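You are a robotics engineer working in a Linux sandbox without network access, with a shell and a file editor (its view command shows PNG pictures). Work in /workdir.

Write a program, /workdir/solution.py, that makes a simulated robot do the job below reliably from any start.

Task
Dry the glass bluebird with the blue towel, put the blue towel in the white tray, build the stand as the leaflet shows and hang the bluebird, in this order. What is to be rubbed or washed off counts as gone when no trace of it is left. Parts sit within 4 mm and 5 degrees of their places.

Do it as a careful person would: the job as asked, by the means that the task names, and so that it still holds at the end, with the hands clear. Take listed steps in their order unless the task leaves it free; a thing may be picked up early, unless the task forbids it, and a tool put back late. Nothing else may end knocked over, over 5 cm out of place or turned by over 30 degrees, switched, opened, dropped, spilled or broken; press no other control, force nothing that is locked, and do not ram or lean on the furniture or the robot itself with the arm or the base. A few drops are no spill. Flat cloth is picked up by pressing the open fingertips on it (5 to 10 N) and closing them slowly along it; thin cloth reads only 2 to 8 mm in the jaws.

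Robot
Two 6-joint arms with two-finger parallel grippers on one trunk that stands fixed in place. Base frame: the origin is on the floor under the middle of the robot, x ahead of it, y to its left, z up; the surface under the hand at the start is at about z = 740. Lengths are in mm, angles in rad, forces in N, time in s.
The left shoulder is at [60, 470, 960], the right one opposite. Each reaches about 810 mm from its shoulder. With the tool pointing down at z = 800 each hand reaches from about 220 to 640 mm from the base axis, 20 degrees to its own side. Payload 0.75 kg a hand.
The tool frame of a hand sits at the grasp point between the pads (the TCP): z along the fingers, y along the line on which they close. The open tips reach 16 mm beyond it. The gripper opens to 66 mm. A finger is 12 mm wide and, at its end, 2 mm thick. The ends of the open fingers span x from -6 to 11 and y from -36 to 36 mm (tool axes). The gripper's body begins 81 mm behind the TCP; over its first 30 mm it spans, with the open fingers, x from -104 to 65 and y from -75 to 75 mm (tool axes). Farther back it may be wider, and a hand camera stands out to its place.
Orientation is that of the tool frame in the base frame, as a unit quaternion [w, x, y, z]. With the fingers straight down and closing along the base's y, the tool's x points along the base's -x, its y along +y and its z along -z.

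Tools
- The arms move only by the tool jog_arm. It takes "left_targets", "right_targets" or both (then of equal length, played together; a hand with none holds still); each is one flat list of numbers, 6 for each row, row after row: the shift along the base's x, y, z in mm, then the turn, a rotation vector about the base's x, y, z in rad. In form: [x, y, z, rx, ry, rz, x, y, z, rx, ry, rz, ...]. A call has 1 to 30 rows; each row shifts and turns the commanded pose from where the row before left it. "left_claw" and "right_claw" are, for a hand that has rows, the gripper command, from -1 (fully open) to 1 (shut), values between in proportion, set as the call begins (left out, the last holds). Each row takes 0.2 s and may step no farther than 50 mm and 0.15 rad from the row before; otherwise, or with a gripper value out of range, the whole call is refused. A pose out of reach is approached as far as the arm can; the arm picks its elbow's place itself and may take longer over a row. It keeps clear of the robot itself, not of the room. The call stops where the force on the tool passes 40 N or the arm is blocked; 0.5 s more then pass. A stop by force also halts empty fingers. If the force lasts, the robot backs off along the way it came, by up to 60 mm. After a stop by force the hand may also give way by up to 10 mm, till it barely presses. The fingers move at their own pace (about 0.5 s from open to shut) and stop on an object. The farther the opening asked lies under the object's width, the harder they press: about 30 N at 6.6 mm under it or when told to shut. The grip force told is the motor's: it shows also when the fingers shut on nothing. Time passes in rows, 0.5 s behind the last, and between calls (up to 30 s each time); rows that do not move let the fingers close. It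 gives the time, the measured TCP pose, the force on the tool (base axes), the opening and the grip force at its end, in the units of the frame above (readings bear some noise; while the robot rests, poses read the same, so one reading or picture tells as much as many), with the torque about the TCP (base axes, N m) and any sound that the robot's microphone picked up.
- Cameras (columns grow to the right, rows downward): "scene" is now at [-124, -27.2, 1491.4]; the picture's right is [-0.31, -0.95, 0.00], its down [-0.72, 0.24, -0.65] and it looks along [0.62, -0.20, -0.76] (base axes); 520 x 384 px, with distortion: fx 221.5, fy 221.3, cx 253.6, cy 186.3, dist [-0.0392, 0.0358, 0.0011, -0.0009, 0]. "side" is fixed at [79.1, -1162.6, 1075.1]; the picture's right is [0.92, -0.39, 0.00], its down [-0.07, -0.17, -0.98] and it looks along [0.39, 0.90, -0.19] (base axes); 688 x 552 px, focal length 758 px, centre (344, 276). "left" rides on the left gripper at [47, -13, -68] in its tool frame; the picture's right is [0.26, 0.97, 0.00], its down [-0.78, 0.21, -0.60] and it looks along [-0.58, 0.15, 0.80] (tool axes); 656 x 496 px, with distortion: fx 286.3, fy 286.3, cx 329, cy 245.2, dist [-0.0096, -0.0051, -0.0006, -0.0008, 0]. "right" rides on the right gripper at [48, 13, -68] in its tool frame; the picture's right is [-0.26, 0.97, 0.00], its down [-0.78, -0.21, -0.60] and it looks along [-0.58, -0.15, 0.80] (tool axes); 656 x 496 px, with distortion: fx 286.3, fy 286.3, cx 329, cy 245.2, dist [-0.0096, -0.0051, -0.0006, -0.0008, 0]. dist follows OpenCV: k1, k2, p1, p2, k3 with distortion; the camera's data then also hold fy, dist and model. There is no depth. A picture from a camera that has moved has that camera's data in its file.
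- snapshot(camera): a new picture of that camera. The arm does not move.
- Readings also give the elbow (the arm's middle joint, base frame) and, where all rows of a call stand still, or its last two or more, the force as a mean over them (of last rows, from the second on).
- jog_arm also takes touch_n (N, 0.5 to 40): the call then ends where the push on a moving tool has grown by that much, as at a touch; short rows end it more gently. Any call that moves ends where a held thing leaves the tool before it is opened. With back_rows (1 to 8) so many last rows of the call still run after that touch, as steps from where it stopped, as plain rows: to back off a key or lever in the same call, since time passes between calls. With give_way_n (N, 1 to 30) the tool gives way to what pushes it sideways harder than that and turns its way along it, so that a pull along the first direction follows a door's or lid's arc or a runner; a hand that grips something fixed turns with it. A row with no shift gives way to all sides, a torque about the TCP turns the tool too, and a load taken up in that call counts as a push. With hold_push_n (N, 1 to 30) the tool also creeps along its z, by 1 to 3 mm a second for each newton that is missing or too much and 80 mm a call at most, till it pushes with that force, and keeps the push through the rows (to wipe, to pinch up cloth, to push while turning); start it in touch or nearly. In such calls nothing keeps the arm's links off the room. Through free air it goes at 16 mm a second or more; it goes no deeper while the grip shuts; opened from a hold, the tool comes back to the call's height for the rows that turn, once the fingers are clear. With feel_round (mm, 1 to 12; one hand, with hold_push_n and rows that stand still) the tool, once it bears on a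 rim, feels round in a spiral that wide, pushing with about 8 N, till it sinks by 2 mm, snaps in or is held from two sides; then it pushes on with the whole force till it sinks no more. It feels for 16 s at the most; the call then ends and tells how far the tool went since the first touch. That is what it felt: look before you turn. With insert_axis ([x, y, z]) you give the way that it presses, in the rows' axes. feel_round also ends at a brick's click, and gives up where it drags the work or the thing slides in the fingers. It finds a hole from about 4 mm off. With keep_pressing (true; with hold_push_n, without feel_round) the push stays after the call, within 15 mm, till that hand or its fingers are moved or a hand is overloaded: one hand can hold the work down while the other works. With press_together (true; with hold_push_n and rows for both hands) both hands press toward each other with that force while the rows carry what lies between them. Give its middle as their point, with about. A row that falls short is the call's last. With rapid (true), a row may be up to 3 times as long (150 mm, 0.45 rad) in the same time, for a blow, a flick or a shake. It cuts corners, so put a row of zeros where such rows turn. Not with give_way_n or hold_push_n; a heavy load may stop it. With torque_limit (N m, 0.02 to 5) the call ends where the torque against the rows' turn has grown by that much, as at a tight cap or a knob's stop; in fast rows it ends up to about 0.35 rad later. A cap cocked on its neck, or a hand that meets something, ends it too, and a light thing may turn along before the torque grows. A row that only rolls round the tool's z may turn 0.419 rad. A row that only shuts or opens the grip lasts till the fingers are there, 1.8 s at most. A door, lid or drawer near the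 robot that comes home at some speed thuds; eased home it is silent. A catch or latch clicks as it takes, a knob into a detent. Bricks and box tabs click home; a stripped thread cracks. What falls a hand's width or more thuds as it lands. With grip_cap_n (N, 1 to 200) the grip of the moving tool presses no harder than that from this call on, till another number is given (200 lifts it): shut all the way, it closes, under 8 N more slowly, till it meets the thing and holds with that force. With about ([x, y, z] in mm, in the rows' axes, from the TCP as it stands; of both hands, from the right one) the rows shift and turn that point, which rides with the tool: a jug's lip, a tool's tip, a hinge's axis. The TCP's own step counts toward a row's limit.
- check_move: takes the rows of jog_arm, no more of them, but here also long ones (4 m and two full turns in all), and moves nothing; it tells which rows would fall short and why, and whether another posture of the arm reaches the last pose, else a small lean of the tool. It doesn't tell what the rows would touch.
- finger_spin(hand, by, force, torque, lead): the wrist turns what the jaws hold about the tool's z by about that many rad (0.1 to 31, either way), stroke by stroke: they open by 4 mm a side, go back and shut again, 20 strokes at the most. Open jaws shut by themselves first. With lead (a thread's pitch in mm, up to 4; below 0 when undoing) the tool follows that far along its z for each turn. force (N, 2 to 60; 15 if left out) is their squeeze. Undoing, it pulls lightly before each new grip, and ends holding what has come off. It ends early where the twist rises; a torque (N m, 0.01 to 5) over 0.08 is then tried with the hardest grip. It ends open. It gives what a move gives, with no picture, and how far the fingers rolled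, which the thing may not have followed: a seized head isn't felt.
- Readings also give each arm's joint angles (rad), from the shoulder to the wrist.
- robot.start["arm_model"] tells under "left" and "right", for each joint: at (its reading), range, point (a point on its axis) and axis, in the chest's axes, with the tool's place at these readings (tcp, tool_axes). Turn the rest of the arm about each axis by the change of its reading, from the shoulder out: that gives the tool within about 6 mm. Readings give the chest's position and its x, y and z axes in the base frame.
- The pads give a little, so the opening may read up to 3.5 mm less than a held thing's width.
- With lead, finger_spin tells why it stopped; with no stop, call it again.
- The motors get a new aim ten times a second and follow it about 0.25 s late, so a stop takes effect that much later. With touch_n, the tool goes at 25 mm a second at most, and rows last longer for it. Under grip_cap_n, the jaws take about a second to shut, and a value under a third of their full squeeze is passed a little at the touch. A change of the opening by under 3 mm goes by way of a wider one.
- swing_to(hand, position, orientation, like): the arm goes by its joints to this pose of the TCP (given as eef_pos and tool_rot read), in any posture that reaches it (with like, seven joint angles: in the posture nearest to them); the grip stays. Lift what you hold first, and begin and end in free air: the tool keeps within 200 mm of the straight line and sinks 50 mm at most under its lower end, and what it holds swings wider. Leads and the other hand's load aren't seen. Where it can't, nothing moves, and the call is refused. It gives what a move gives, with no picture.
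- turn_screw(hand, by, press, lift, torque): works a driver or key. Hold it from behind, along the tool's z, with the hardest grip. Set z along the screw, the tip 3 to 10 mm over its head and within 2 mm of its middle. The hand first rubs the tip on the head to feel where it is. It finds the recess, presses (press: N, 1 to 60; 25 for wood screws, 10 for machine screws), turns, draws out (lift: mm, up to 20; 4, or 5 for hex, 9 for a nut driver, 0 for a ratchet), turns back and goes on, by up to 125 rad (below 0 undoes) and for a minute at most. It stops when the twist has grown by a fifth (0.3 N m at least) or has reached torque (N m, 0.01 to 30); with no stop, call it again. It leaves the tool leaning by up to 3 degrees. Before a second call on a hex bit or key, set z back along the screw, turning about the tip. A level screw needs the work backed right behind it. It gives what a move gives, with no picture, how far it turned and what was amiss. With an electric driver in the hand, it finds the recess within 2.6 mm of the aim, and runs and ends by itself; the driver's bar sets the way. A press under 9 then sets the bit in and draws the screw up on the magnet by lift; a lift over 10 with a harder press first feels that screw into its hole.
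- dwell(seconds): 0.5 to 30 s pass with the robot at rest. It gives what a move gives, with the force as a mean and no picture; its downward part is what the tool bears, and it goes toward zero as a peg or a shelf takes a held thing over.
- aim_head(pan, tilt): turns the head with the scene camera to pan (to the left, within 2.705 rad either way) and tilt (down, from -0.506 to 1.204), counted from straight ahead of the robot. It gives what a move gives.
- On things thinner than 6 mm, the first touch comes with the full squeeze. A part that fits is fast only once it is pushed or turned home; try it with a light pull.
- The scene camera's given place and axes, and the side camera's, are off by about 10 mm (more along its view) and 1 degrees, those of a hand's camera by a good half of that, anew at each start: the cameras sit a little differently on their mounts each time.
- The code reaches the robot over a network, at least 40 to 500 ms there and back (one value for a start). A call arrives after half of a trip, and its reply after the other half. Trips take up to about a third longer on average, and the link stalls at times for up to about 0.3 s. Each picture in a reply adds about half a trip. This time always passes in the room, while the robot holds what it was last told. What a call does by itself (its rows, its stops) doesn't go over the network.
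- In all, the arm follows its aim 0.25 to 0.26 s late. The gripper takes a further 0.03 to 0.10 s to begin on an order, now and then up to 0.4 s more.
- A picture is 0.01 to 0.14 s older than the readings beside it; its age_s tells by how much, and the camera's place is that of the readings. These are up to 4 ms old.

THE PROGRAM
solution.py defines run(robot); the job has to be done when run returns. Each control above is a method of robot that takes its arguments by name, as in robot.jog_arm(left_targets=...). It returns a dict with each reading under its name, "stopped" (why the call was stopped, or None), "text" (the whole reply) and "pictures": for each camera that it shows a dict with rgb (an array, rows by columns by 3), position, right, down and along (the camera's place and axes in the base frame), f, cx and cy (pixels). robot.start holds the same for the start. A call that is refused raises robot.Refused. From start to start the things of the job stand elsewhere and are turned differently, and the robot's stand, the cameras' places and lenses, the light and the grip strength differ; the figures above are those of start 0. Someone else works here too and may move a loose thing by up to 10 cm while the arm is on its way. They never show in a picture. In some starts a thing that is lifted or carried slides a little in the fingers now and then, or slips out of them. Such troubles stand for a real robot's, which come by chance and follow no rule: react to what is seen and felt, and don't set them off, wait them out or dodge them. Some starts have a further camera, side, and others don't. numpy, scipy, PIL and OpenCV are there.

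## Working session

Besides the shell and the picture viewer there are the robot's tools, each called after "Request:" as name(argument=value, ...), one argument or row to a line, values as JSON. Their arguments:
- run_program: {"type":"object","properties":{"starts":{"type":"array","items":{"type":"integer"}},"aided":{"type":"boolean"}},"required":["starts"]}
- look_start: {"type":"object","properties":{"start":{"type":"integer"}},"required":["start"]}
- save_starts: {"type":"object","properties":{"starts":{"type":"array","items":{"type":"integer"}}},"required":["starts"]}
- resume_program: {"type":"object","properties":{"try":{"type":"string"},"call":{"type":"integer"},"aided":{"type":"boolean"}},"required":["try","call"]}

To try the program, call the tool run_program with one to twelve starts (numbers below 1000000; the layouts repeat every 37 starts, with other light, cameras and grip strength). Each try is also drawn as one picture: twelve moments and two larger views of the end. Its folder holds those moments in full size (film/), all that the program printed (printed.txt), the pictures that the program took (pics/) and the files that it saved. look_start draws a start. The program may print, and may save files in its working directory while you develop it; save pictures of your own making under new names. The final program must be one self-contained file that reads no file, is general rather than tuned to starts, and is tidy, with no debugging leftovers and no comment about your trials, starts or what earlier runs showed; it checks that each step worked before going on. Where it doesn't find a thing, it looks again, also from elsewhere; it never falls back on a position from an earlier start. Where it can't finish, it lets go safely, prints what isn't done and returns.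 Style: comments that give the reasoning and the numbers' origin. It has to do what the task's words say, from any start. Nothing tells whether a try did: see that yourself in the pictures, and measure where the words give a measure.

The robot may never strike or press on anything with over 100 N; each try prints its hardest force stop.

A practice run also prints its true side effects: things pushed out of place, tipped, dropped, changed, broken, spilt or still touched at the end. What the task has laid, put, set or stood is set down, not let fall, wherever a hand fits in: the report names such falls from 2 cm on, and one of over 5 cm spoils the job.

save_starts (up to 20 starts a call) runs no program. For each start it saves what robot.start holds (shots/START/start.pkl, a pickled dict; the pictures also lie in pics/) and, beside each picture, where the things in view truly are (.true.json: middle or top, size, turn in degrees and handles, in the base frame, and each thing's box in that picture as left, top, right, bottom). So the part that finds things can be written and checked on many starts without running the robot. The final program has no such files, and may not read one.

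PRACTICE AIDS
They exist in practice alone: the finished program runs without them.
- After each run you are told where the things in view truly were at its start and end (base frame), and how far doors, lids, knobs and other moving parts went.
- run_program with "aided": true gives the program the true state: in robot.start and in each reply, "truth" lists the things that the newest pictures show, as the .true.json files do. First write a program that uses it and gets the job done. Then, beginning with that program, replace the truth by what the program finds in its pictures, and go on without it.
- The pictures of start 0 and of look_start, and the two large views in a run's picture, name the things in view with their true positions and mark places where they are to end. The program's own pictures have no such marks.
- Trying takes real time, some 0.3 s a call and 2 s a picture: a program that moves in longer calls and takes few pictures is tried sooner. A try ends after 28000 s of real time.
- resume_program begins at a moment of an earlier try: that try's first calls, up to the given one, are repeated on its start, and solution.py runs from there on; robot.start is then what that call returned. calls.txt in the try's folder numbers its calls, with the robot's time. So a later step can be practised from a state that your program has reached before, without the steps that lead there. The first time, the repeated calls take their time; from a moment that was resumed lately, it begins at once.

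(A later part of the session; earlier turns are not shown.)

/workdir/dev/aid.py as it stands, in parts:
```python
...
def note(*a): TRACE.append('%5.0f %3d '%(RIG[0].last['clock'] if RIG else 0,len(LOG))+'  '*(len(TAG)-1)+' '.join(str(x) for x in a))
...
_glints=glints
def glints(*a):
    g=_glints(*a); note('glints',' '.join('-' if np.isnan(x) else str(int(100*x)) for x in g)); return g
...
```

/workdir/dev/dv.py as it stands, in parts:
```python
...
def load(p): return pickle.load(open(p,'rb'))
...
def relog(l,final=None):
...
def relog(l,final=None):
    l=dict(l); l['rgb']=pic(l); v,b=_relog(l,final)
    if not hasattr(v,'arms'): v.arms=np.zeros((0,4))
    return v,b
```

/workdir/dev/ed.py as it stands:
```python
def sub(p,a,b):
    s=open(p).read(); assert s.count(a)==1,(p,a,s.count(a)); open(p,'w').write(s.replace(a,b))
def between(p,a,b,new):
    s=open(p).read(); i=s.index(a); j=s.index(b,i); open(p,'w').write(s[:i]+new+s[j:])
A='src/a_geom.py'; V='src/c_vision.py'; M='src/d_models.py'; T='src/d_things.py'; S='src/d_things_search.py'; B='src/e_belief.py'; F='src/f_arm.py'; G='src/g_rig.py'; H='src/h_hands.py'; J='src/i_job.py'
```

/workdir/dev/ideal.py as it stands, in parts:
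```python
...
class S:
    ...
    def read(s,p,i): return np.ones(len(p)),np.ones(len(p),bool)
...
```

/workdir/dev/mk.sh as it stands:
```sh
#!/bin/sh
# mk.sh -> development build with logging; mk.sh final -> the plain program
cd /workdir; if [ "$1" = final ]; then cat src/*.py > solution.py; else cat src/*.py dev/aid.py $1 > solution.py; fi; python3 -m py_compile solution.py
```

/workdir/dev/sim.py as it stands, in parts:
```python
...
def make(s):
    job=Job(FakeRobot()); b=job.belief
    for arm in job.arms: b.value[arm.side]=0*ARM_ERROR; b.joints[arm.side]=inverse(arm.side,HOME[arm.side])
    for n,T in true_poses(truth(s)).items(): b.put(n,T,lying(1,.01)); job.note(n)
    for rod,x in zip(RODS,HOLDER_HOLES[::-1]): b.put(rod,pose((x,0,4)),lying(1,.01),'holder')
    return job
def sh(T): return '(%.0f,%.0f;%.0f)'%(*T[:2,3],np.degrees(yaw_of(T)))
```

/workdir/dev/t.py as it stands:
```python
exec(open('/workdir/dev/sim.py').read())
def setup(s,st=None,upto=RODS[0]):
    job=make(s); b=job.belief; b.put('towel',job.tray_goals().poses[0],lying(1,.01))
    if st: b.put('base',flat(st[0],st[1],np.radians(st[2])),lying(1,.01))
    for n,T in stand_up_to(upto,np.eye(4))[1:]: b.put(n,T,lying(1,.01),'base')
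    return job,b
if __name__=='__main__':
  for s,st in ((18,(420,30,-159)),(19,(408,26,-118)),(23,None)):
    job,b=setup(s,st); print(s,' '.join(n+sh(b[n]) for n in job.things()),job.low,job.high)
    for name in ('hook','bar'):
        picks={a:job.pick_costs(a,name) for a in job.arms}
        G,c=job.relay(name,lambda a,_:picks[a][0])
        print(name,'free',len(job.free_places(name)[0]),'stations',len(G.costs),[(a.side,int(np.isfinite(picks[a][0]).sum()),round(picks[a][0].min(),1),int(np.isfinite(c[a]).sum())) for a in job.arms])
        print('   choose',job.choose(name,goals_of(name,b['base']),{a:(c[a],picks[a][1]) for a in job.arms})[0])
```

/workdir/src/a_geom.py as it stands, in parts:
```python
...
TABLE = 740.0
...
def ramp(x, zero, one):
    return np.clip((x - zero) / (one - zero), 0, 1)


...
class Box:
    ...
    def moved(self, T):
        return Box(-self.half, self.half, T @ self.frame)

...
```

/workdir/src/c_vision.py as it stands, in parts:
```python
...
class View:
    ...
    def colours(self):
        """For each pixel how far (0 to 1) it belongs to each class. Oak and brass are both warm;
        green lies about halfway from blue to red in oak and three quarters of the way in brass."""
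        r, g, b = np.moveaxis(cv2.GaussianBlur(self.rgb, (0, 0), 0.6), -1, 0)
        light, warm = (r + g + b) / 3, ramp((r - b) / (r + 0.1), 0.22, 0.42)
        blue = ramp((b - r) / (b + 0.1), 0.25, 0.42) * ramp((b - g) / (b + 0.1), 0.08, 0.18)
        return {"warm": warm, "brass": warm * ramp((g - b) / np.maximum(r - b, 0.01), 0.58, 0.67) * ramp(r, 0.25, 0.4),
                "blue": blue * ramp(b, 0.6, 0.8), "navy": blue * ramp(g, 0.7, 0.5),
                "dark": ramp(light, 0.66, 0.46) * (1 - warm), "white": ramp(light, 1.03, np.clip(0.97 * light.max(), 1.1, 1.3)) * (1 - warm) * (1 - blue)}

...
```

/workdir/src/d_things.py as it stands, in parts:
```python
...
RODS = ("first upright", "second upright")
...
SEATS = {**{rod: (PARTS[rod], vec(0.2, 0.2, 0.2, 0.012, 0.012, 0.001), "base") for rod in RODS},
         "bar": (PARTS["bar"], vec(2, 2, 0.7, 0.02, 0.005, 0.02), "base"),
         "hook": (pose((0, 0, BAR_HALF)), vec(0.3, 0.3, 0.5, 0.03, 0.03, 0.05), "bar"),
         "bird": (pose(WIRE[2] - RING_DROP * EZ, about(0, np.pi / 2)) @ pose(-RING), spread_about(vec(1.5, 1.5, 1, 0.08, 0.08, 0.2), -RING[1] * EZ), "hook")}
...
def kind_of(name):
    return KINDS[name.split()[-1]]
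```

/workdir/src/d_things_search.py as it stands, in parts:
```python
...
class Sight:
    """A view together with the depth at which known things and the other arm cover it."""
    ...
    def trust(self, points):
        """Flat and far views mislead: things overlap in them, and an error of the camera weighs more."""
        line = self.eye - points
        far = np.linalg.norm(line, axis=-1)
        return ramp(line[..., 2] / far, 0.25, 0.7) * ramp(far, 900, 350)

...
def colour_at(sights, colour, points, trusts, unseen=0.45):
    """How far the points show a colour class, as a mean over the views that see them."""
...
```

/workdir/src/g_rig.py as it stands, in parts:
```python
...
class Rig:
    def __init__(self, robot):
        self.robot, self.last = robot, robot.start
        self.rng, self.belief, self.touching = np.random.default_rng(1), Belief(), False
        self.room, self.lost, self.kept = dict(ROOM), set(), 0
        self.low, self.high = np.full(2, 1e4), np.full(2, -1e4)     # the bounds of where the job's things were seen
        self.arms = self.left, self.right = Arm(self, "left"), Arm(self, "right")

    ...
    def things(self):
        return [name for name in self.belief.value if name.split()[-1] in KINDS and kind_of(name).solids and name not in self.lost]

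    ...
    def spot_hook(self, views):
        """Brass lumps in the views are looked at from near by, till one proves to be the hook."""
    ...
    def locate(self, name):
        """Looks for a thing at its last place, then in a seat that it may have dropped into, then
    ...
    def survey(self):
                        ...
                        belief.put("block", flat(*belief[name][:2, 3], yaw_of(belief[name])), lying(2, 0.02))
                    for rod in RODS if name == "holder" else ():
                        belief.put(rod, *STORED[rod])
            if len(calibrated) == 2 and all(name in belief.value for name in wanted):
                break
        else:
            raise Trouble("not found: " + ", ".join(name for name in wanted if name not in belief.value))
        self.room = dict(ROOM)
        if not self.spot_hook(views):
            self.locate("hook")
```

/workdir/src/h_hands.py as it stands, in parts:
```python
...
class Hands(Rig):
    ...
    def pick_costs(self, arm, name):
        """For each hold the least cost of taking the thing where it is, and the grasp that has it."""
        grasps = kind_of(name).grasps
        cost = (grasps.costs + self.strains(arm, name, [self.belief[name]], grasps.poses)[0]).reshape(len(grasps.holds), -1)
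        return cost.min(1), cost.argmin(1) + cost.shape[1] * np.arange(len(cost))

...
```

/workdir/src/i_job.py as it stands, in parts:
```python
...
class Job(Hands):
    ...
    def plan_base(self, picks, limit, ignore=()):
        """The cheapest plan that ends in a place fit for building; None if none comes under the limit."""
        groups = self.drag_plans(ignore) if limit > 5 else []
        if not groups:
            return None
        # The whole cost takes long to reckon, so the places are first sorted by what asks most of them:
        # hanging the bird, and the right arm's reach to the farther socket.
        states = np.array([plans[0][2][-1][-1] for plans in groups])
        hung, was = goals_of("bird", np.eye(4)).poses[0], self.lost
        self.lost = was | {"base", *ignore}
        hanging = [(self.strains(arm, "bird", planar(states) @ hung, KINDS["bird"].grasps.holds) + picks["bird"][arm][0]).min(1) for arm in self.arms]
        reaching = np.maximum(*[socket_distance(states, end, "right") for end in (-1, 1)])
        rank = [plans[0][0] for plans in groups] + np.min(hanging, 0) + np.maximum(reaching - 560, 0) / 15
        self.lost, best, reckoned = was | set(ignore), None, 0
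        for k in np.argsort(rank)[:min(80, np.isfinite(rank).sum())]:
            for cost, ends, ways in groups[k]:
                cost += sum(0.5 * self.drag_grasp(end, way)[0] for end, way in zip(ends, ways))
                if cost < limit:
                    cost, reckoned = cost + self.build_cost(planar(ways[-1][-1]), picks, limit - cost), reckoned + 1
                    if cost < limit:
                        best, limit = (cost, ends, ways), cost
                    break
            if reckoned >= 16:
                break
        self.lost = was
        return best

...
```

View /workdir/dev/m.png

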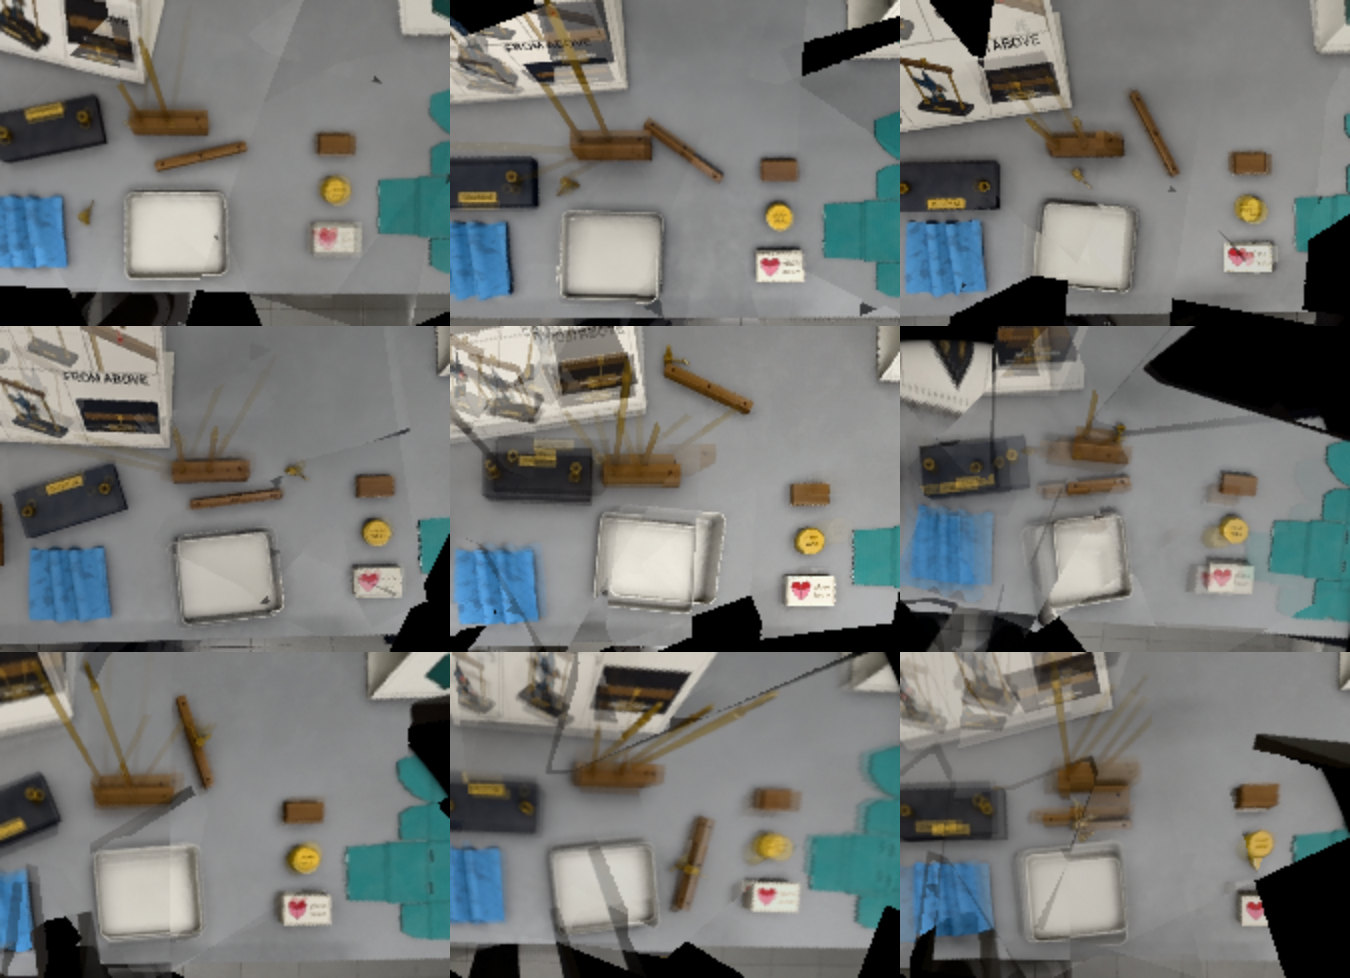

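```bash
cd /workdir && python3 - <<'E'
exec(open('dev/ed.py').read())
sub(V,'''        return {"warm": warm, ''','''        white = ramp(light, 1.03, np.clip(0.97 * light.max(), 1.1, 1.3)) * (1 - warm) * (1 - blue)
        grey = ramp(np.ptp([r, g, b], axis=0) / (light + 0.1), 0.25, 0.15)
        return {"warm": warm, ''')
sub(V,'''"white": ramp(light, 1.03, np.clip(0.97 * light.max(), 1.1, 1.3)) * (1 - warm) * (1 - blue)}''','''"white": white, "bare": grey * ramp(light, 0.5, 0.65) * ramp(light, 1.35, 1.2)}''')
sub(S,'def glints(','''def bare_up_to(sights, x, y, step=5):
    """The y down to which the table is seen to be bare, from x outward and from y to the right."""
    cells = np.mgrid[x:680:step, y:y - 300:-step, TABLE:TABLE + 1].T[0]
    covered = colour_at(sights, "bare", cells, [sight.trust(cells) for sight in sights], 0) < 0.4
    return y - step * np.sum(np.cumsum(covered.sum(1) * step > 15) == 0)


def glints(''')
sub(G,'''        if not self.spot_hook(views):
            self.locate("hook")''','''        edge = bare_up_to(self.sights(views, "table"), self.low[0], self.low[1] - 25)
        if not self.spot_hook(views):
            self.locate("hook")
        self.low[1] = min(self.low[1], edge + 45)''')
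sub(G,"# the bounds of where the job's things were seen","# the bounds of the job's things and the bare table beside them")
sub('dev/sim.py',"    return job\n","    job.low[1]=min(job.low[1],b['bird'][1,3]-685)\n    return job\n")
E
cat > dev/t2.py <<'E'
exec(open('/workdir/dev/sim.py').read())
for r in sys.argv[1:]:
    L=load('/workdir/runs/%s/log.pkl'%r); S=[l for l in L if l['name']=='survey']; fin=[l for l in L if l['name']!='survey'][0]
    job=make(int(r.split('start')[1])%37); job.low[1]=1e4
    for n in job.things(): job.note(n)
    vs=[relog(l,fin)[0] for l in S if l['opening']>60]
    sights=[Sight(v,[box.moved(job.belief[n]) for n in job.things() for box in kind_of(n).covers]) for v in vs]
    y=job.belief['bird'][1,3]
    print(r,'low %.0f edge %.0f'%(job.low[1]-y,bare_up_to(sights,job.low[0],job.low[1]-25)-y))
E
python3 dev/t2.py $(ls runs | grep -E "^01[56]"); python3 dev/t.py
```

```text
015_start37 low -641 edge -696
015_start39 low -666 edge -746
015_start44 low -579 edge -684
015_start47 low -646 edge -766
015_start51 low -578 edge -708
015_start56 low -604 edge -729
015_start57 low -631 edge -736
015_start58 low -572 edge -752
015_start61 low -657 edge -712
015_start63 low -646 edge -726
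015_start68 low -575 edge -730
015_start70 low -528 edge -743
016_start38 low -601 edge -756
016_start41 low -666 edge -736
016_start49 low -634 edge -724
016_start54 low -650 edge -735
18 towel(378,-208;-173) bird(491,220;-90) block(491,220;-90) tray(378,-208;-83) base(420,30;-159) bar(525,-214;-75) hook(506,-232;15) holder(595,-180;-90) leaflet(666,0;-90) first upright(595,-230;-90) second upright(595,-180;-90) [ 283.92 -465.  ] [633.11 273.  ]
hook free 400 stations 156 [('left', 0, np.float64(inf), 24), ('right', 13, np.float64(2.6), 127)]
   choose 15.83226851041897
bar free 118 stations 113 [('left', 0, np.float64(inf), 46), ('right', 26, np.float64(2.2), 48)]
   choose 3.1769597148538704
19 towel(355,-204;-177) bird(441,270;-90) block(441,270;-90) tray(355,-204;-87) base(408,26;-118) bar(651,-300;-163) hook(646,-302;91) holder(545,-130;-90) leaflet(616,50;-90) first upright(545,-180;-90) second upright(545,-130;-90) [ 258. -415.] [739.41 323.  ]
hook free 436 stations 218 [('left', 0, np.float64(inf), 7), ('right', 23, np.float64(4.5), 166)]
   choose 13.793731705258308
bar free 104 stations 104 [('left', 0, np.float64(inf), 0), ('right', 19, np.float64(1.8), 48)]
   choose 2.3767084413572803
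23 towel(385,-97;177) bird(491,320;-90) block(491,320;-90) tray(385,-97;-93) base(597,96;-98) bar(610,-271;167) hook(436,35;-88) holder(595,-80;-90) leaflet(682,100;-90) first upright(595,-130;-90) second upright(595,-80;-90) [ 297.09 -365.  ] [699.49 373.  ]
hook free 491 stations 399 [('left', 31, np.float64(0.9), 149), ('right', 21, np.float64(1.2), 144)]
   choose 10.293423351967965
bar free 103 stations 101 [('left', 0, np.float64(inf), 42), ('right', 29, np.float64(1.2), 48)]
   choose inf
```

```bash
cd /workdir && python3 - <<'E'
exec(open('dev/ed.py').read())
sub(J,'''        for k in np.argsort(rank)[:min(80, np.isfinite(rank).sum())]:''','''        for k in np.argsort(rank)[:min(200, np.isfinite(rank).sum())]:''')
sub(J,'''            if reckoned >= 16:''','''            if reckoned >= (24 if np.isfinite(limit) else 120):''')
E
(python3 dev/ideal.py $(seq 1 2 36) > dev/o1.txt 2>&1 &) ; timeout 570 python3 dev/ideal.py $(seq 0 2 36) > dev/o2.txt 2>&1; cat dev/o2.txt dev/o1.txt | cut -c1-170 | paste -s -d' ' | sed 's/== /\n/g'
```

```text
layout 0    clock 564 cpu 46 takes Ltowel Rtowel Rbase Rbase Rfirst Rsecond Rbar Rhook Rhook Lbird stand (512,-51;-103) 
layout 2    clock 567 cpu 33 takes Ltowel Rtowel Rbase Rfirst Rsecond Rbar Rhook Rhook Rhook Lbird stand (371,-123;175) 
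layout 4    clock 468 cpu 23 takes Ltowel Rtowel Rfirst Rsecond Rbar Rhook Lbird stand (479,20;-89) 
layout 6    clock 567 cpu 107 takes Ltowel Rtowel Rbase Lbase Rfirst Rsecond Rbar Rhook Lbird stand (406,-21;160) 
layout 8 Trouble: no place to build the stand was found Trouble: no place to build the stand was found Trouble: no place to build the stand was found Trouble: no place to build the stand was found Trouble: no place to build the stand was found Not done: set the base ready; fit the first upright; fit the second upright; fit the bar; fit the hook; hang the bluebird.    clock 177 cpu 158 takes Ltowel Rtowel stand (498,-12;115) 
layout 10    clock 600 cpu 51 takes Ltowel Rtowel Rbase Lbase Rfirst Rsecond Rhook Rbar Rhook Lbird stand (399,-9;-180) 
layout 12    clock 456 cpu 26 takes Ltowel Rtowel Rfirst Rsecond Rbar Rhook Lbird stand (471,-8;-90) 
layout 14    clock 480 cpu 36 takes Ltowel Rtowel Rbase Rfirst Rsecond Rbar Rhook Lbird stand (412,-98;-131) 
layout 16    clock 516 cpu 39 takes Ltowel Rtowel Lbase Rfirst Rsecond Lbar Rhook Lbird stand (430,30;154) 
layout 18    clock 610 cpu 40 takes Ltowel Rtowel Rbase Rfirst Rsecond Rhook Rbar Rhook Rhook Lbird stand (424,43;-161) 
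layout 20 
layout 1    clock 534 cpu 38 takes Ltowel Rtowel Lbase Rfirst Rsecond Rbar Rhook Lbird stand (413,3;-179) 
layout 3    clock 517 cpu 41 takes Ltowel Rtowel Lbar Lbase Rfirst Rsecond Rbar Rhook Lbird stand (406,-41;174) 
layout 5    clock 548 cpu 48 takes Ltowel Rtowel Rbase Rfirst Rsecond Rbar Rhook Lbird stand (408,47;-155) 
layout 7    clock 570 cpu 43 takes Ltowel Rtowel Rbase Rfirst Rsecond Rbar Rhook Rhook Lbird stand (460,-63;-118) 
layout 9    clock 517 cpu 22 takes Ltowel Rtowel Rfirst Rsecond Rhook Rbar Rhook Lbird stand (528,39;-104) 
layout 11    clock 541 cpu 45 takes Ltowel Rtowel Lbase Rfirst Rsecond Rbar Rhook Lbird stand (374,60;-141) 
layout 13    clock 539 cpu 45 takes Ltowel Rtowel Rbase Rfirst Rsecond Rbar Rhook Lbird stand (411,31;-155) 
layout 15    clock 533 cpu 118 takes Ltowel Rtowel Rbase Rbase Rfirst Rsecond Rbar Rhook Lbird stand (434,-155;178) 
layout 17    clock 485 cpu 35 takes Ltowel Rtowel Rbase Rfirst Rsecond Rbar Rhook Lbird stand (387,-129;178) 
layout 19    clock 535 cpu 34 takes Ltowel Rtowel Lbase Rfirst Rsecond Rhook Rbar Rhook Lbird stand (431,25;-109) 
layout 21    clock 496 cpu 37 takes Ltowel Rtowel Rfirst Rsecond Rbar Rhook Lbird stand (537,-38;-93) 
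layout 23
```

```bash
cd /workdir; pgrep -af ideal.py; cat dev/o2.txt dev/o1.txt | cut -c1-170 | paste -s -d' ' | sed 's/== /\n/g' | tail -22; grep -n "reckoned" src/i_job.py
```

```text
layout 14    clock 480 cpu 36 takes Ltowel Rtowel Rbase Rfirst Rsecond Rbar Rhook Lbird stand (412,-98;-131) 
layout 16    clock 516 cpu 39 takes Ltowel Rtowel Lbase Rfirst Rsecond Lbar Rhook Lbird stand (430,30;154) 
layout 18    clock 610 cpu 40 takes Ltowel Rtowel Rbase Rfirst Rsecond Rhook Rbar Rhook Rhook Lbird stand (424,43;-161) 
layout 20 
layout 1    clock 534 cpu 38 takes Ltowel Rtowel Lbase Rfirst Rsecond Rbar Rhook Lbird stand (413,3;-179) 
layout 3    clock 517 cpu 41 takes Ltowel Rtowel Lbar Lbase Rfirst Rsecond Rbar Rhook Lbird stand (406,-41;174) 
layout 5    clock 548 cpu 48 takes Ltowel Rtowel Rbase Rfirst Rsecond Rbar Rhook Lbird stand (408,47;-155) 
layout 7    clock 570 cpu 43 takes Ltowel Rtowel Rbase Rfirst Rsecond Rbar Rhook Rhook Lbird stand (460,-63;-118) 
layout 9    clock 517 cpu 22 takes Ltowel Rtowel Rfirst Rsecond Rhook Rbar Rhook Lbird stand (528,39;-104) 
layout 11    clock 541 cpu 45 takes Ltowel Rtowel Lbase Rfirst Rsecond Rbar Rhook Lbird stand (374,60;-141) 
layout 13    clock 539 cpu 45 takes Ltowel Rtowel Rbase Rfirst Rsecond Rbar Rhook Lbird stand (411,31;-155) 
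layout 15    clock 533 cpu 118 takes Ltowel Rtowel Rbase Rbase Rfirst Rsecond Rbar Rhook Lbird stand (434,-155;178) 
layout 17    clock 485 cpu 35 takes Ltowel Rtowel Rbase Rfirst Rsecond Rbar Rhook Lbird stand (387,-129;178) 
layout 19    clock 535 cpu 34 takes Ltowel Rtowel Lbase Rfirst Rsecond Rhook Rbar Rhook Lbird stand (431,25;-109) 
layout 21    clock 496 cpu 37 takes Ltowel Rtowel Rfirst Rsecond Rbar Rhook Lbird stand (537,-38;-93) 
layout 23    clock 583 cpu 68 takes Ltowel Ltowel Lbase Lbase Lbase Rfirst Rsecond Rbar Lhook Lbird stand (376,149;-76) 
layout 25    clock 513 cpu 24 takes Ltowel Rtowel Lbase Rfirst Rsecond Rbar Rhook Lbird stand (434,-32;155) 
layout 27    clock 515 cpu 32 takes Ltowel Rtowel Rbase Rfirst Rsecond Rbar Rhook Lbird stand (501,-38;-109) 
layout 29    clock 539 cpu 26 takes Ltowel Rtowel Rbase Rfirst Rsecond Rbar Rhook Lbird stand (486,-0;-99) 
layout 31    clock 604 cpu 34 takes Ltowel Rtowel Rbase Lbase Rfirst Rsecond Rhook Rbar Rhook Lbird stand (419,-24;174) 
layout 33    clock 500 cpu 25 takes Ltowel Rtowel Rfirst Rsecond Rhook Rbar Lhook Lbird stand (494,-6;-89) 
layout 35    clock 524 cpu 24 takes Ltowel Rtowel Rbase Rfirst Rsecond Rbar Rhook Lbird stand (395,-147;-180)
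197:        self.lost, best, reckoned = was | set(ignore), None, 0
202:                    cost, reckoned = cost + self.build_cost(planar(ways[-1][-1]), picks, limit - cost), reckoned + 1
206:            if reckoned >= (24 if np.isfinite(limit) else 120):
```

```bash
cd /workdir && sh dev/mk.sh
(python3 dev/ideal.py $(seq 20 2 36) > dev/o2.txt 2>&1 &) ; cat > dev/t2.py <<'E'
__name__='x'; exec(open('/workdir/dev/t.py').read())
job,b=setup(8); print(' '.join(n+sh(b[n]) for n in job.things()),job.low,job.high)
for name in ('hook','bar','bird',*RODS):
    picks={a:job.pick_costs(a,name) for a in job.arms}
    print(name,[(a.side,int(np.isfinite(picks[a][0]).sum()),round(picks[a][0].min(),1)) for a in job.arms])
E
python3 dev/t2.py
```

```text
towel(377,-306;26) bird(441,170;-90) block(441,170;-90) tray(377,-306;116) base(498,-12;115) bar(663,-372;84) hook(585,-242;-154) holder(545,-230;-90) leaflet(616,-50;-90) first upright(545,-280;-90) second upright(545,-230;-90) [ 258. -515.] [680.36 223.  ]
hook [('left', 0, np.float64(inf)), ('right', 0, np.float64(inf))]
bar [('left', 0, np.float64(inf)), ('right', 32, np.float64(4.3))]
bird [('left', 12, np.float64(1.1)), ('right', 0, np.float64(inf))]
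first upright [('left', 0, np.float64(inf)), ('right', 96, np.float64(0.6))]
second upright [('left', 0, np.float64(inf)), ('right', 70, np.float64(0.6))]
```

Request:
run_program(
  starts=[76,78,81,82,92,97],
)

```text
start 76: the program ran to its end; ended at 555 s after 269 calls; force stops 0; side effects: none; picture: runs/017_start76/film.png
truly, at the start (base frame, mm): blue towel middle [333.0, 0.0, 748.0], its own corners [[266.0, 81.0, 746.0], [266.0, -82.0, 750.0], [405.0, -71.0, 748.0], [405.0, 71.0, 755.0]], 83% lying open; glass bluebird middle [441.0, 170.0, 787.0], turned -90.0 degrees; dish top [377.0, -290.0, 744.0], turned -96.0 degrees; slate stand base middle [544.0, -86.0, 757.0], turned 87.0 degrees; brass upright middle [545.0, -230.0, 847.0], turned -90.0 degrees; brass upright middle [545.0, -280.0, 847.0], turned -90.0 degrees; oak cross bar middle [714.0, -411.0, 748.0], turned -115.0 degrees; brass hook middle [768.0, -353.0, 757.0], turned 163.0 degrees; mailer left inner wall middle [390.0, -733.0, 741.0], turned to 0.0 degrees (shut 90.0, open 0.0); mailer left wall top middle [390.0, -773.0, 741.0], turned to 0.0 degrees (shut 90.0, open 0.0); mailer left front ear middle [294.0, -829.0, 741.0], turned to -0.0 degrees (shut 90.0, open 0.0); mailer left outer wall middle [390.0, -814.0, 741.0], turned to -0.0 degrees (shut 90.0, open 0.0); heart case middle [325.0, -605.0, 748.0], turned -90.0 degrees; wax pot middle [420.0, -605.0, 748.0], turned -90.0 degrees; mailer left back ear middle [485.0, -829.0, 741.0], turned to 0.0 degrees (shut 90.0, open 0.0); mailer front wall middle [293.0, -950.0, 741.0], turned to -0.0 degrees (shut 90.0, open 0.0)
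truly, at the end (base frame, mm): blue towel middle [368.0, -293.0, 756.0], its own corners [[437.0, -240.0, 781.0], [305.0, -228.0, 749.0], [302.0, -355.0, 754.0], [420.0, -357.0, 758.0]], 55% lying open; glass bluebird middle [441.0, 170.0, 787.0], turned -90.0 degrees; dish top [377.0, -290.0, 744.0], turned -96.0 degrees; slate stand base middle [383.0, -95.0, 757.0], turned 158.0 degrees; brass upright middle [313.0, -67.0, 847.0], turned -51.0 degrees; brass upright middle [453.0, -123.0, 847.0], turned -155.0 degrees; oak cross bar middle [383.0, -95.0, 938.0], turned 158.0 degrees; brass hook middle [875.0, -366.0, 757.0], turned 76.0 degrees; heart case middle [325.0, -605.0, 748.0], turned -90.0 degrees; wax pot middle [420.0, -605.0, 748.0], turned -90.0 degrees; mailer left inner wall middle [390.0, -733.0, 741.0], turned to 0.0 degrees (shut 90.0, open 0.0); buffer middle [510.0, -605.0, 748.0], turned -90.0 degrees; mailer left wall top middle [390.0, -773.0, 741.0], turned to 0.0 degrees (shut 90.0, open 0.0); mailer left front ear middle [294.0, -829.0, 741.0], turned to -0.0 degrees (shut 90.0, open 0.0); mailer left outer wall middle [390.0, -814.0, 741.0], turned to -0.0 degrees (shut 90.0, open 0.0); white tray middle [377.0, -290.0, 752.0], turned -96.0 degrees
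truly, parts that move: mailer left inner wall turns from 90 (shut) to 0 (open) degrees: 0 at the start, 0 to 0 on the way, 0 at the end; mailer left wall top turns from 90 (shut) to 0 (open) degrees: 0 at the start, 0 to 0 on the way, 0 at the end; mailer left front ear turns from 90 (shut) to 0 (open) degrees: -0 at the start, -0 to -0 on the way, -0 at the end; mailer left outer wall turns from 90 (shut) to 0 (open) degrees: -0 at the start, -0 to -0 on the way, -0 at the end; mailer left back ear turns from 90 (shut) to 0 (open) degrees: 0 at the start, 0 to 0 on the way, 0 at the end; mailer front wall turns from 90 (shut) to 0 (open) degrees: -0 at the start, -0 to -0 on the way, -0 at the end; mailer left lid wing turns from 90 (shut) to 0 (open) degrees: 0 at the start, 0 to 0 on the way, 0 at the end
Trouble: no hand can get a fitting hold of the hook
Trouble: no hand can get a fitting hold of the hook
Trouble: no hand can get a fitting hold of the hook
Trouble: no hand can get a fitting hold of the hook
Trouble: no hand can get a fitting hold of the hook
Not done: fit the hook; hang the bluebird.
clock 555.3 looks 79

start 78: the program ran to its end; ended at 671 s after 335 calls; force stops 0; side effects: none; picture: runs/017_start78/film.png
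truly, at the start (base frame, mm): blue towel middle [333.0, 50.0, 748.0], its own corners [[266.0, 131.0, 746.0], [266.0, -32.0, 750.0], [405.0, -21.0, 748.0], [405.0, 121.0, 755.0]], 83% lying open; glass bluebird middle [441.0, 220.0, 787.0], turned -90.0 degrees; dish top [338.0, -231.0, 744.0], turned -92.0 degrees; slate stand base middle [479.0, 20.0, 757.0], turned -89.0 degrees; brass upright middle [545.0, -180.0, 847.0], turned -90.0 degrees; brass upright middle [545.0, -230.0, 847.0], turned -90.0 degrees; oak cross bar middle [544.0, -368.0, 748.0], turned -125.0 degrees; brass hook middle [470.0, -138.0, 746.0], turned -156.0 degrees; mailer left outer wall middle [390.0, -764.0, 741.0], turned to -0.0 degrees (shut 90.0, open 0.0); mailer left wall top middle [390.0, -723.0, 741.0], turned to 0.0 degrees (shut 90.0, open 0.0); mailer left back ear middle [485.0, -779.0, 741.0], turned to 0.0 degrees (shut 90.0, open 0.0); mailer left inner wall middle [390.0, -683.0, 741.0], turned to 0.0 degrees (shut 90.0, open 0.0); mailer left front ear middle [294.0, -779.0, 741.0], turned to -0.0 degrees (shut 90.0, open 0.0); mailer middle [390.0, -900.0, 741.0], turned -90.0 degrees; mailer back wall middle [486.0, -900.0, 741.0], turned to -0.0 degrees (shut 90.0, open 0.0); mailer left lid wing middle [581.0, -785.0, 741.0], turned to 0.0 degrees (shut 90.0, open 0.0)
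truly, at the end (base frame, mm): blue towel middle [337.0, -218.0, 758.0], its own corners [[267.0, -281.0, 744.0], [391.0, -275.0, 794.0], [367.0, -140.0, 778.0], [296.0, -155.0, 766.0]], 49% lying open; glass bluebird middle [447.0, 22.0, 867.0], turned -91.0 degrees; dish top [338.0, -231.0, 744.0], turned -92.0 degrees; slate stand base middle [479.0, 20.0, 757.0], turned -89.0 degrees; brass upright middle [479.0, -55.0, 847.0], turned -177.0 degrees; brass upright middle [477.0, 95.0, 847.0], turned -74.0 degrees; oak cross bar middle [477.0, 19.0, 938.0], turned -90.0 degrees; brass hook middle [458.0, 19.0, 943.0], turned -90.0 degrees; heart case middle [325.0, -555.0, 748.0], turned -90.0 degrees; wax pot middle [420.0, -555.0, 748.0], turned -90.0 degrees; mailer left inner wall middle [390.0, -683.0, 741.0], turned to 0.0 degrees (shut 90.0, open 0.0); mailer left wall top middle [390.0, -723.0, 741.0], turned to 0.0 degrees (shut 90.0, open 0.0); buffer middle [510.0, -555.0, 748.0], turned -90.0 degrees; mailer left front ear middle [294.0, -779.0, 741.0], turned to -0.0 degrees (shut 90.0, open 0.0); mailer left outer wall middle [390.0, -764.0, 741.0], turned to -0.0 degrees (shut 90.0, open 0.0); mailer left back ear middle [485.0, -779.0, 741.0], turned to 0.0 degrees (shut 90.0, open 0.0)
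truly, parts that move: mailer left outer wall turns from 90 (shut) to 0 (open) degrees: -0 at the start, -0 to -0 on the way, -0 at the end; mailer left wall top turns from 90 (shut) to 0 (open) degrees: 0 at the start, 0 to 0 on the way, 0 at the end; mailer left back ear turns from 90 (shut) to 0 (open) degrees: 0 at the start, 0 to 0 on the way, 0 at the end; mailer left inner wall turns from 90 (shut) to 0 (open) degrees: 0 at the start, 0 to 0 on the way, 0 at the end; mailer left front ear turns from 90 (shut) to 0 (open) degrees: -0 at the start, -0 to -0 on the way, -0 at the end; mailer back wall turns from 90 (shut) to 0 (open) degrees: -0 at the start, -0 to -0 on the way, -0 at the end; mailer left lid wing turns from 90 (shut) to 0 (open) degrees: 0 at the start, 0 to 0 on the way, 0 at the end
Trouble: the second upright slipped out of the right hand
Trouble: the bar has been moved
clock 670.9 looks 99

start 81: the program ran to its end; ended at 749 s after 351 calls; force stops 0; side effects: none; picture: runs/017_start81/film.png
truly, at the start (base frame, mm): blue towel middle [383.0, 0.0, 748.0], its own corners [[316.0, 81.0, 746.0], [316.0, -82.0, 750.0], [455.0, -71.0, 748.0], [455.0, 71.0, 755.0]], 83% lying open; glass bluebird middle [491.0, 170.0, 787.0], turned -90.0 degrees; dish top [387.0, -297.0, 744.0], turned -77.0 degrees; slate stand base middle [536.0, -29.0, 757.0], turned -78.0 degrees; brass upright middle [595.0, -230.0, 847.0], turned -90.0 degrees; brass upright middle [595.0, -280.0, 847.0], turned -90.0 degrees; oak cross bar middle [533.0, -296.0, 748.0], turned -79.0 degrees; brass hook middle [638.0, -357.0, 765.0], turned -95.0 degrees; mailer left front ear middle [344.0, -829.0, 741.0], turned to -0.0 degrees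 (shut 90.0, open 0.0); mailer left inner wall middle [440.0, -733.0, 741.0], turned to 0.0 degrees (shut 90.0, open 0.0); heart case middle [375.0, -605.0, 748.0], turned -90.0 degrees; mailer left wall top middle [440.0, -773.0, 741.0], turned to 0.0 degrees (shut 90.0, open 0.0); mailer left outer wall middle [440.0, -814.0, 741.0], turned to -0.0 degrees (shut 90.0, open 0.0); wax pot middle [470.0, -605.0, 748.0], turned -90.0 degrees; mailer front wall middle [343.0, -950.0, 741.0], turned to -0.0 degrees (shut 90.0, open 0.0); mailer left back ear middle [535.0, -829.0, 741.0], turned to 0.0 degrees (shut 90.0, open 0.0)
truly, at the end (base frame, mm): blue towel middle [386.0, -277.0, 757.0], its own corners [[469.0, -309.0, 753.0], [418.0, -198.0, 759.0], [308.0, -238.0, 758.0], [346.0, -358.0, 760.0]], 57% lying open; glass bluebird middle [446.0, -53.0, 867.0], turned -112.0 degrees; dish top [387.0, -297.0, 744.0], turned -77.0 degrees; slate stand base middle [478.0, -64.0, 757.0], turned -107.0 degrees; brass upright middle [455.0, -136.0, 847.0], turned -151.0 degrees; brass upright middle [498.0, 7.0, 847.0], turned -77.0 degrees; oak cross bar middle [476.0, -64.0, 938.0], turned -107.0 degrees; brass hook middle [458.0, -59.0, 943.0], turned -107.0 degrees; heart case middle [375.0, -605.0, 748.0], turned -90.0 degrees; wax pot middle [470.0, -605.0, 748.0], turned -90.0 degrees; mailer left inner wall middle [440.0, -733.0, 741.0], turned to 0.0 degrees (shut 90.0, open 0.0); mailer left wall top middle [440.0, -773.0, 741.0], turned to 0.0 degrees (shut 90.0, open 0.0); buffer middle [560.0, -605.0, 748.0], turned -90.0 degrees; mailer left front ear middle [344.0, -829.0, 741.0], turned to -0.0 degrees (shut 90.0, open 0.0); white tray middle [387.0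, -297.0, 752.0], turned -77.0 degrees; mailer left outer wall middle [440.0, -814.0, 741.0], turned to -0.0 degrees (shut 90.0, open 0.0)
truly, parts that move: mailer left front ear turns from 90 (shut) to 0 (open) degrees: -0 at the start, -0 to -0 on the way, -0 at the end; mailer left inner wall turns from 90 (shut) to 0 (open) degrees: 0 at the start, 0 to 0 on the way, 0 at the end; mailer left wall top turns from 90 (shut) to 0 (open) degrees: 0 at the start, 0 to 0 on the way, 0 at the end; mailer left outer wall turns from 90 (shut) to 0 (open) degrees: -0 at the start, -0 to -0 on the way, -0 at the end; mailer front wall turns from 90 (shut) to 0 (open) degrees: -0 at the start, -0 to -0 on the way, -0 at the end; mailer left back ear turns from 90 (shut) to 0 (open) degrees: 0 at the start, 0 to 0 on the way, 0 at the end; mailer left lid wing turns from 90 (shut) to 0 (open) degrees: 0 at the start, 0 to 0 on the way, 0 at the end
clock 749.0 looks 99

start 82: the program ran to its end; ended at 712 s after 309 calls; force stops 0; side effects: bb bar is still touched; picture: runs/017_start82/film.png
truly, at the start (base frame, mm): blue towel middle [333.0, 0.0, 748.0], its own corners [[266.0, 81.0, 746.0], [266.0, -82.0, 750.0], [405.0, -70.0, 748.0], [405.0, 71.0, 755.0]], 83% lying open; glass bluebird middle [441.0, 170.0, 787.0], turned -90.0 degrees; dish top [378.0, -306.0, 744.0], turned 116.0 degrees; slate stand base middle [498.0, -11.0, 757.0], turned 115.0 degrees; brass upright middle [545.0, -230.0, 847.0], turned -90.0 degrees; brass upright middle [545.0, -280.0, 847.0], turned -90.0 degrees; oak cross bar middle [663.0, -372.0, 748.0], turned 84.0 degrees; brass hook middle [579.0, -229.0, 746.0], turned -154.0 degrees; mailer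 left inner wall middle [390.0, -733.0, 741.0], turned to 0.0 degrees (shut 90.0, open 0.0); mailer left wall top middle [390.0, -773.0, 741.0], turned to 0.0 degrees (shut 90.0, open 0.0); mailer left front ear middle [295.0, -828.0, 741.0], turned to -0.0 degrees (shut 90.0, open 0.0); heart case middle [325.0, -605.0, 748.0], turned -90.0 degrees; mailer left outer wall middle [390.0, -814.0, 741.0], turned to -0.0 degrees (shut 90.0, open 0.0); wax pot middle [420.0, -605.0, 748.0], turned -90.0 degrees; mailer left back ear middle [485.0, -828.0, 741.0], turned to 0.0 degrees (shut 90.0, open 0.0); buffer middle [510.0, -605.0, 748.0], turned -90.0 degrees
truly, at the end (base frame, mm): blue towel middle [381.0, -315.0, 756.0], its own corners [[303.0, -280.0, 767.0], [343.0, -394.0, 755.0], [460.0, -350.0, 760.0], [417.0, -237.0, 760.0]], 56% lying open; glass bluebird middle [441.0, 170.0, 787.0], turned -90.0 degrees; dish top [378.0, -306.0, 744.0], turned 116.0 degrees; slate stand base middle [412.0, -63.0, 757.0], turned 172.0 degrees; brass upright middle [338.0, -53.0, 847.0], turned -41.0 degrees; brass upright middle [487.0, -73.0, 847.0], turned -131.0 degrees; oak cross bar middle [284.0, -559.0, 1019.0], turned 180.0 degrees; brass hook middle [579.0, -229.0, 746.0], turned -154.0 degrees; heart case middle [325.0, -605.0, 748.0], turned -90.0 degrees; wax pot middle [420.0, -605.0, 748.0], turned -90.0 degrees; mailer left inner wall middle [390.0, -733.0, 741.0], turned to 0.0 degrees (shut 90.0, open 0.0); buffer middle [510.0, -605.0, 748.0], turned -90.0 degrees; mailer left wall top middle [390.0, -773.0, 741.0], turned to 0.0 degrees (shut 90.0, open 0.0); white tray middle [378.0, -306.0, 752.0], turned 116.0 degrees; mailer left front ear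 middle [295.0, -828.0, 741.0], turned to -0.0 degrees (shut 90.0, open 0.0); mailer left outer wall middle [390.0, -814.0, 741.0], turned to -0.0 degrees (shut 90.0, open 0.0)
truly, parts that move: mailer left inner wall turns from 90 (shut) to 0 (open) degrees: 0 at the start, 0 to 0 on the way, 0 at the end; mailer left wall top turns from 90 (shut) to 0 (open) degrees: 0 at the start, 0 to 0 on the way, 0 at the end; mailer left front ear turns from 90 (shut) to 0 (open) degrees: -0 at the start, -0 to -0 on the way, -0 at the end; mailer left outer wall turns from 90 (shut) to 0 (open) degrees: -0 at the start, -0 to -0 on the way, -0 at the end; mailer left back ear turns from 90 (shut) to 0 (open) degrees: 0 at the start, 0 to 0 on the way, 0 at the end; light switch rocker turns from -7 (shut) to 7 (open) degrees: 7 at the start, 7 to 7 on the way, 7 at the end; mailer left lid wing turns from 90 (shut) to 0 (open) degrees: 0 at the start, 0 to 0 on the way, 0 at the end
Trouble: the bar is not where it was
Trouble: the bar is not where it was
Trouble: the bar did not find its hole
Trouble: the bar did not find its hole
Trouble: the bar did not find its hole
Not done: fit the bar; fit the hook; hang the bluebird.
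Withdrawing: there is no free place for the bar
clock 712.0 looks 95

start 92: the program ran to its end; ended at 679 s after 333 calls; force stops 0; side effects: none; picture: runs/017_start92/film.png
truly, at the start (base frame, mm): blue towel middle [383.0, 50.0, 748.0], its own corners [[316.0, 131.0, 746.0], [316.0, -32.0, 750.0], [455.0, -21.0, 748.0], [455.0, 121.0, 755.0]], 83% lying open; glass bluebird middle [491.0, 220.0, 787.0], turned -90.0 degrees; dish top [378.0, -208.0, 744.0], turned -83.0 degrees; slate stand base middle [558.0, 58.0, 757.0], turned -109.0 degrees; brass upright middle [595.0, -180.0, 847.0], turned -90.0 degrees; brass upright middle [595.0, -230.0, 847.0], turned -90.0 degrees; oak cross bar middle [525.0, -214.0, 748.0], turned -75.0 degrees; brass hook middle [510.0, -250.0, 747.0], turned 15.0 degrees; mailer left front ear middle [344.0, -779.0, 741.0], turned to -0.0 degrees (shut 90.0, open 0.0); mailer left inner wall middle [440.0, -683.0, 741.0], turned to 0.0 degrees (shut 90.0, open 0.0); mailer left wall top middle [440.0, -723.0, 741.0], turned to 0.0 degrees (shut 90.0, open 0.0); mailer left outer wall middle [440.0, -764.0, 741.0], turned to -0.0 degrees (shut 90.0, open 0.0); heart case middle [375.0, -555.0, 748.0], turned -90.0 degrees; wax pot middle [470.0, -555.0, 748.0], turned -90.0 degrees; mailer front wall middle [343.0, -900.0, 741.0], turned to -0.0 degrees (shut 90.0, open 0.0); mailer left back ear middle [535.0, -779.0, 741.0], turned to 0.0 degrees (shut 90.0, open 0.0)
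truly, at the end (base frame, mm): blue towel middle [377.0, -220.0, 761.0], its own corners [[331.0, -289.0, 775.0], [430.0, -274.0, 780.0], [393.0, -153.0, 777.0], [355.0, -179.0, 808.0]], 37% lying open; glass bluebird middle [428.0, 37.0, 867.0], turned -168.0 degrees; dish top [378.0, -208.0, 744.0], turned -83.0 degrees; slate stand base middle [432.0, 4.0, 757.0], turned -168.0 degrees; brass upright middle [358.0, -10.0, 847.0], turned -47.0 degrees; brass upright middle [505.0, 22.0, 847.0], turned -77.0 degrees; oak cross bar middle [432.0, 7.0, 938.0], turned -168.0 degrees; brass hook middle [428.0, 25.0, 943.0], turned -168.0 degrees; heart case middle [375.0, -555.0, 748.0], turned -90.0 degrees; wax pot middle [470.0, -555.0, 748.0], turned -90.0 degrees; mailer left inner wall middle [440.0, -683.0, 741.0], turned to 0.0 degrees (shut 90.0, open 0.0); mailer left wall top middle [440.0, -723.0, 741.0], turned to 0.0 degrees (shut 90.0, open 0.0); mailer left front ear middle [344.0, -779.0, 741.0], turned to -0.0 degrees (shut 90.0, open 0.0); mailer left outer wall middle [440.0, -764.0, 741.0], turned to -0.0 degrees (shut 90.0, open 0.0); buffer middle [560.0, -555.0, 748.0], turned -90.0 degrees
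truly, parts that move: mailer left front ear turns from 90 (shut) to 0 (open) degrees: -0 at the start, -0 to -0 on the way, -0 at the end; mailer left inner wall turns from 90 (shut) to 0 (open) degrees: 0 at the start, 0 to 0 on the way, 0 at the end; mailer left wall top turns from 90 (shut) to 0 (open) degrees: 0 at the start, 0 to 0 on the way, 0 at the end; mailer left outer wall turns from 90 (shut) to 0 (open) degrees: -0 at the start, -0 to -0 on the way, -0 at the end; mailer front wall turns from 90 (shut) to 0 (open) degrees: -0 at the start, -0 to -0 on the way, -0 at the end; mailer left back ear turns from 90 (shut) to 0 (open) degrees: 0 at the start, 0 to 0 on the way, 0 at the end
clock 679.4 looks 95

start 97: the program ran to its end; ended at 891 s after 515 calls; force stops 0; side effects: none; picture: runs/017_start97/film.png
truly, at the start (base frame, mm): blue towel middle [383.0, 150.0, 748.0], its own corners [[316.0, 231.0, 746.0], [316.0, 68.0, 750.0], [455.0, 79.0, 748.0], [455.0, 221.0, 755.0]], 83% lying open; glass bluebird middle [491.0, 320.0, 787.0], turned -90.0 degrees; dish top [385.0, -97.0, 744.0], turned -93.0 degrees; slate stand base middle [597.0, 96.0, 757.0], turned -98.0 degrees; brass upright middle [595.0, -80.0, 847.0], turned -90.0 degrees; brass upright middle [595.0, -130.0, 847.0], turned -90.0 degrees; oak cross bar middle [610.0, -271.0, 748.0], turned 167.0 degrees; brass hook middle [421.0, 34.0, 746.0], turned -88.0 degrees; mailer left wall top middle [440.0, -623.0, 741.0], turned to 0.0 degrees (shut 90.0, open 0.0); mailer left front ear middle [344.0, -679.0, 741.0], turned to -0.0 degrees (shut 90.0, open 0.0); mailer left outer wall middle [440.0, -664.0, 741.0], turned to -0.0 degrees (shut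 90.0, open 0.0); mailer left inner wall middle [440.0, -583.0, 741.0], turned to 0.0 degrees (shut 90.0, open 0.0); mailer left back ear middle [535.0, -679.0, 741.0], turned to 0.0 degrees (shut 90.0, open 0.0); heart case middle [375.0, -455.0, 748.0], turned -90.0 degrees; mailer front wall middle [343.0, -800.0, 741.0], turned to -0.0 degrees (shut 90.0, open 0.0); mailer middle [440.0, -800.0, 741.0], turned -90.0 degrees
truly, at the end (base frame, mm): blue towel middle [383.0, 150.0, 748.0], its own corners [[316.0, 231.0, 746.0], [316.0, 68.0, 750.0], [455.0, 79.0, 748.0], [455.0, 221.0, 755.0]], 83% lying open; glass bluebird middle [491.0, 320.0, 787.0], turned -90.0 degrees; dish top [385.0, -97.0, 744.0], turned -93.0 degrees; slate stand base middle [597.0, 96.0, 757.0], turned -98.0 degrees; brass upright middle [595.0, -80.0, 847.0], turned -90.0 degrees; brass upright middle [595.0, -130.0, 847.0], turned -90.0 degrees; oak cross bar middle [610.0, -271.0, 748.0], turned 167.0 degrees; brass hook middle [421.0, 34.0, 746.0], turned -88.0 degrees; heart case middle [375.0, -455.0, 748.0], turned -90.0 degrees; mailer left front ear middle [344.0, -679.0, 741.0], turned to -0.0 degrees (shut 90.0, open 0.0); mailer left inner wall middle [440.0, -583.0, 741.0], turned to 0.0 degrees (shut 90.0, open 0.0); mailer left wall top middle [440.0, -623.0, 741.0], turned to 0.0 degrees (shut 90.0, open 0.0); mailer left outer wall middle [440.0, -664.0, 741.0], turned to -0.0 degrees (shut 90.0, open 0.0); wax pot middle [470.0, -455.0, 748.0], turned -90.0 degrees; mailer front wall middle [343.0, -800.0, 741.0], turned to -0.0 degrees (shut 90.0, open 0.0); mailer left back ear middle [535.0, -679.0, 741.0], turned to 0.0 degrees (shut 90.0, open 0.0)
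truly, parts that move: mailer left wall top turns from 90 (shut) to 0 (open) degrees: 0 at the start, 0 to 0 on the way, 0 at the end; mailer left front ear turns from 90 (shut) to 0 (open) degrees: -0 at the start, -0 to -0 on the way, -0 at the end; mailer left outer wall turns from 90 (shut) to 0 (open) degrees: -0 at the start, -0 to -0 on the way, -0 at the end; mailer left inner wall turns from 90 (shut) to 0 (open) degrees: 0 at the start, 0 to 0 on the way, 0 at the end; mailer left back ear turns from 90 (shut) to 0 (open) degrees: 0 at the start, 0 to 0 on the way, 0 at the end; mailer front wall turns from 90 (shut) to 0 (open) degrees: -0 at the start, -0 to -0 on the way, -0 at the end; mailer left lid wing turns from 90 (shut) to 0 (open) degrees: 0 at the start, 0 to 0 on the way, 0 at the end
Trouble: not found: 
Trouble: not found: 
Trouble: not found: 
Trouble: not found: 
Trouble: not found: 
Not done: find the things; dry the bluebird; put the towel in the tray; set the base ready; fit the first upright; fit the second upright; fit the bar; fit the hook; hang the bluebird.
clock 891.0 looks 240
```

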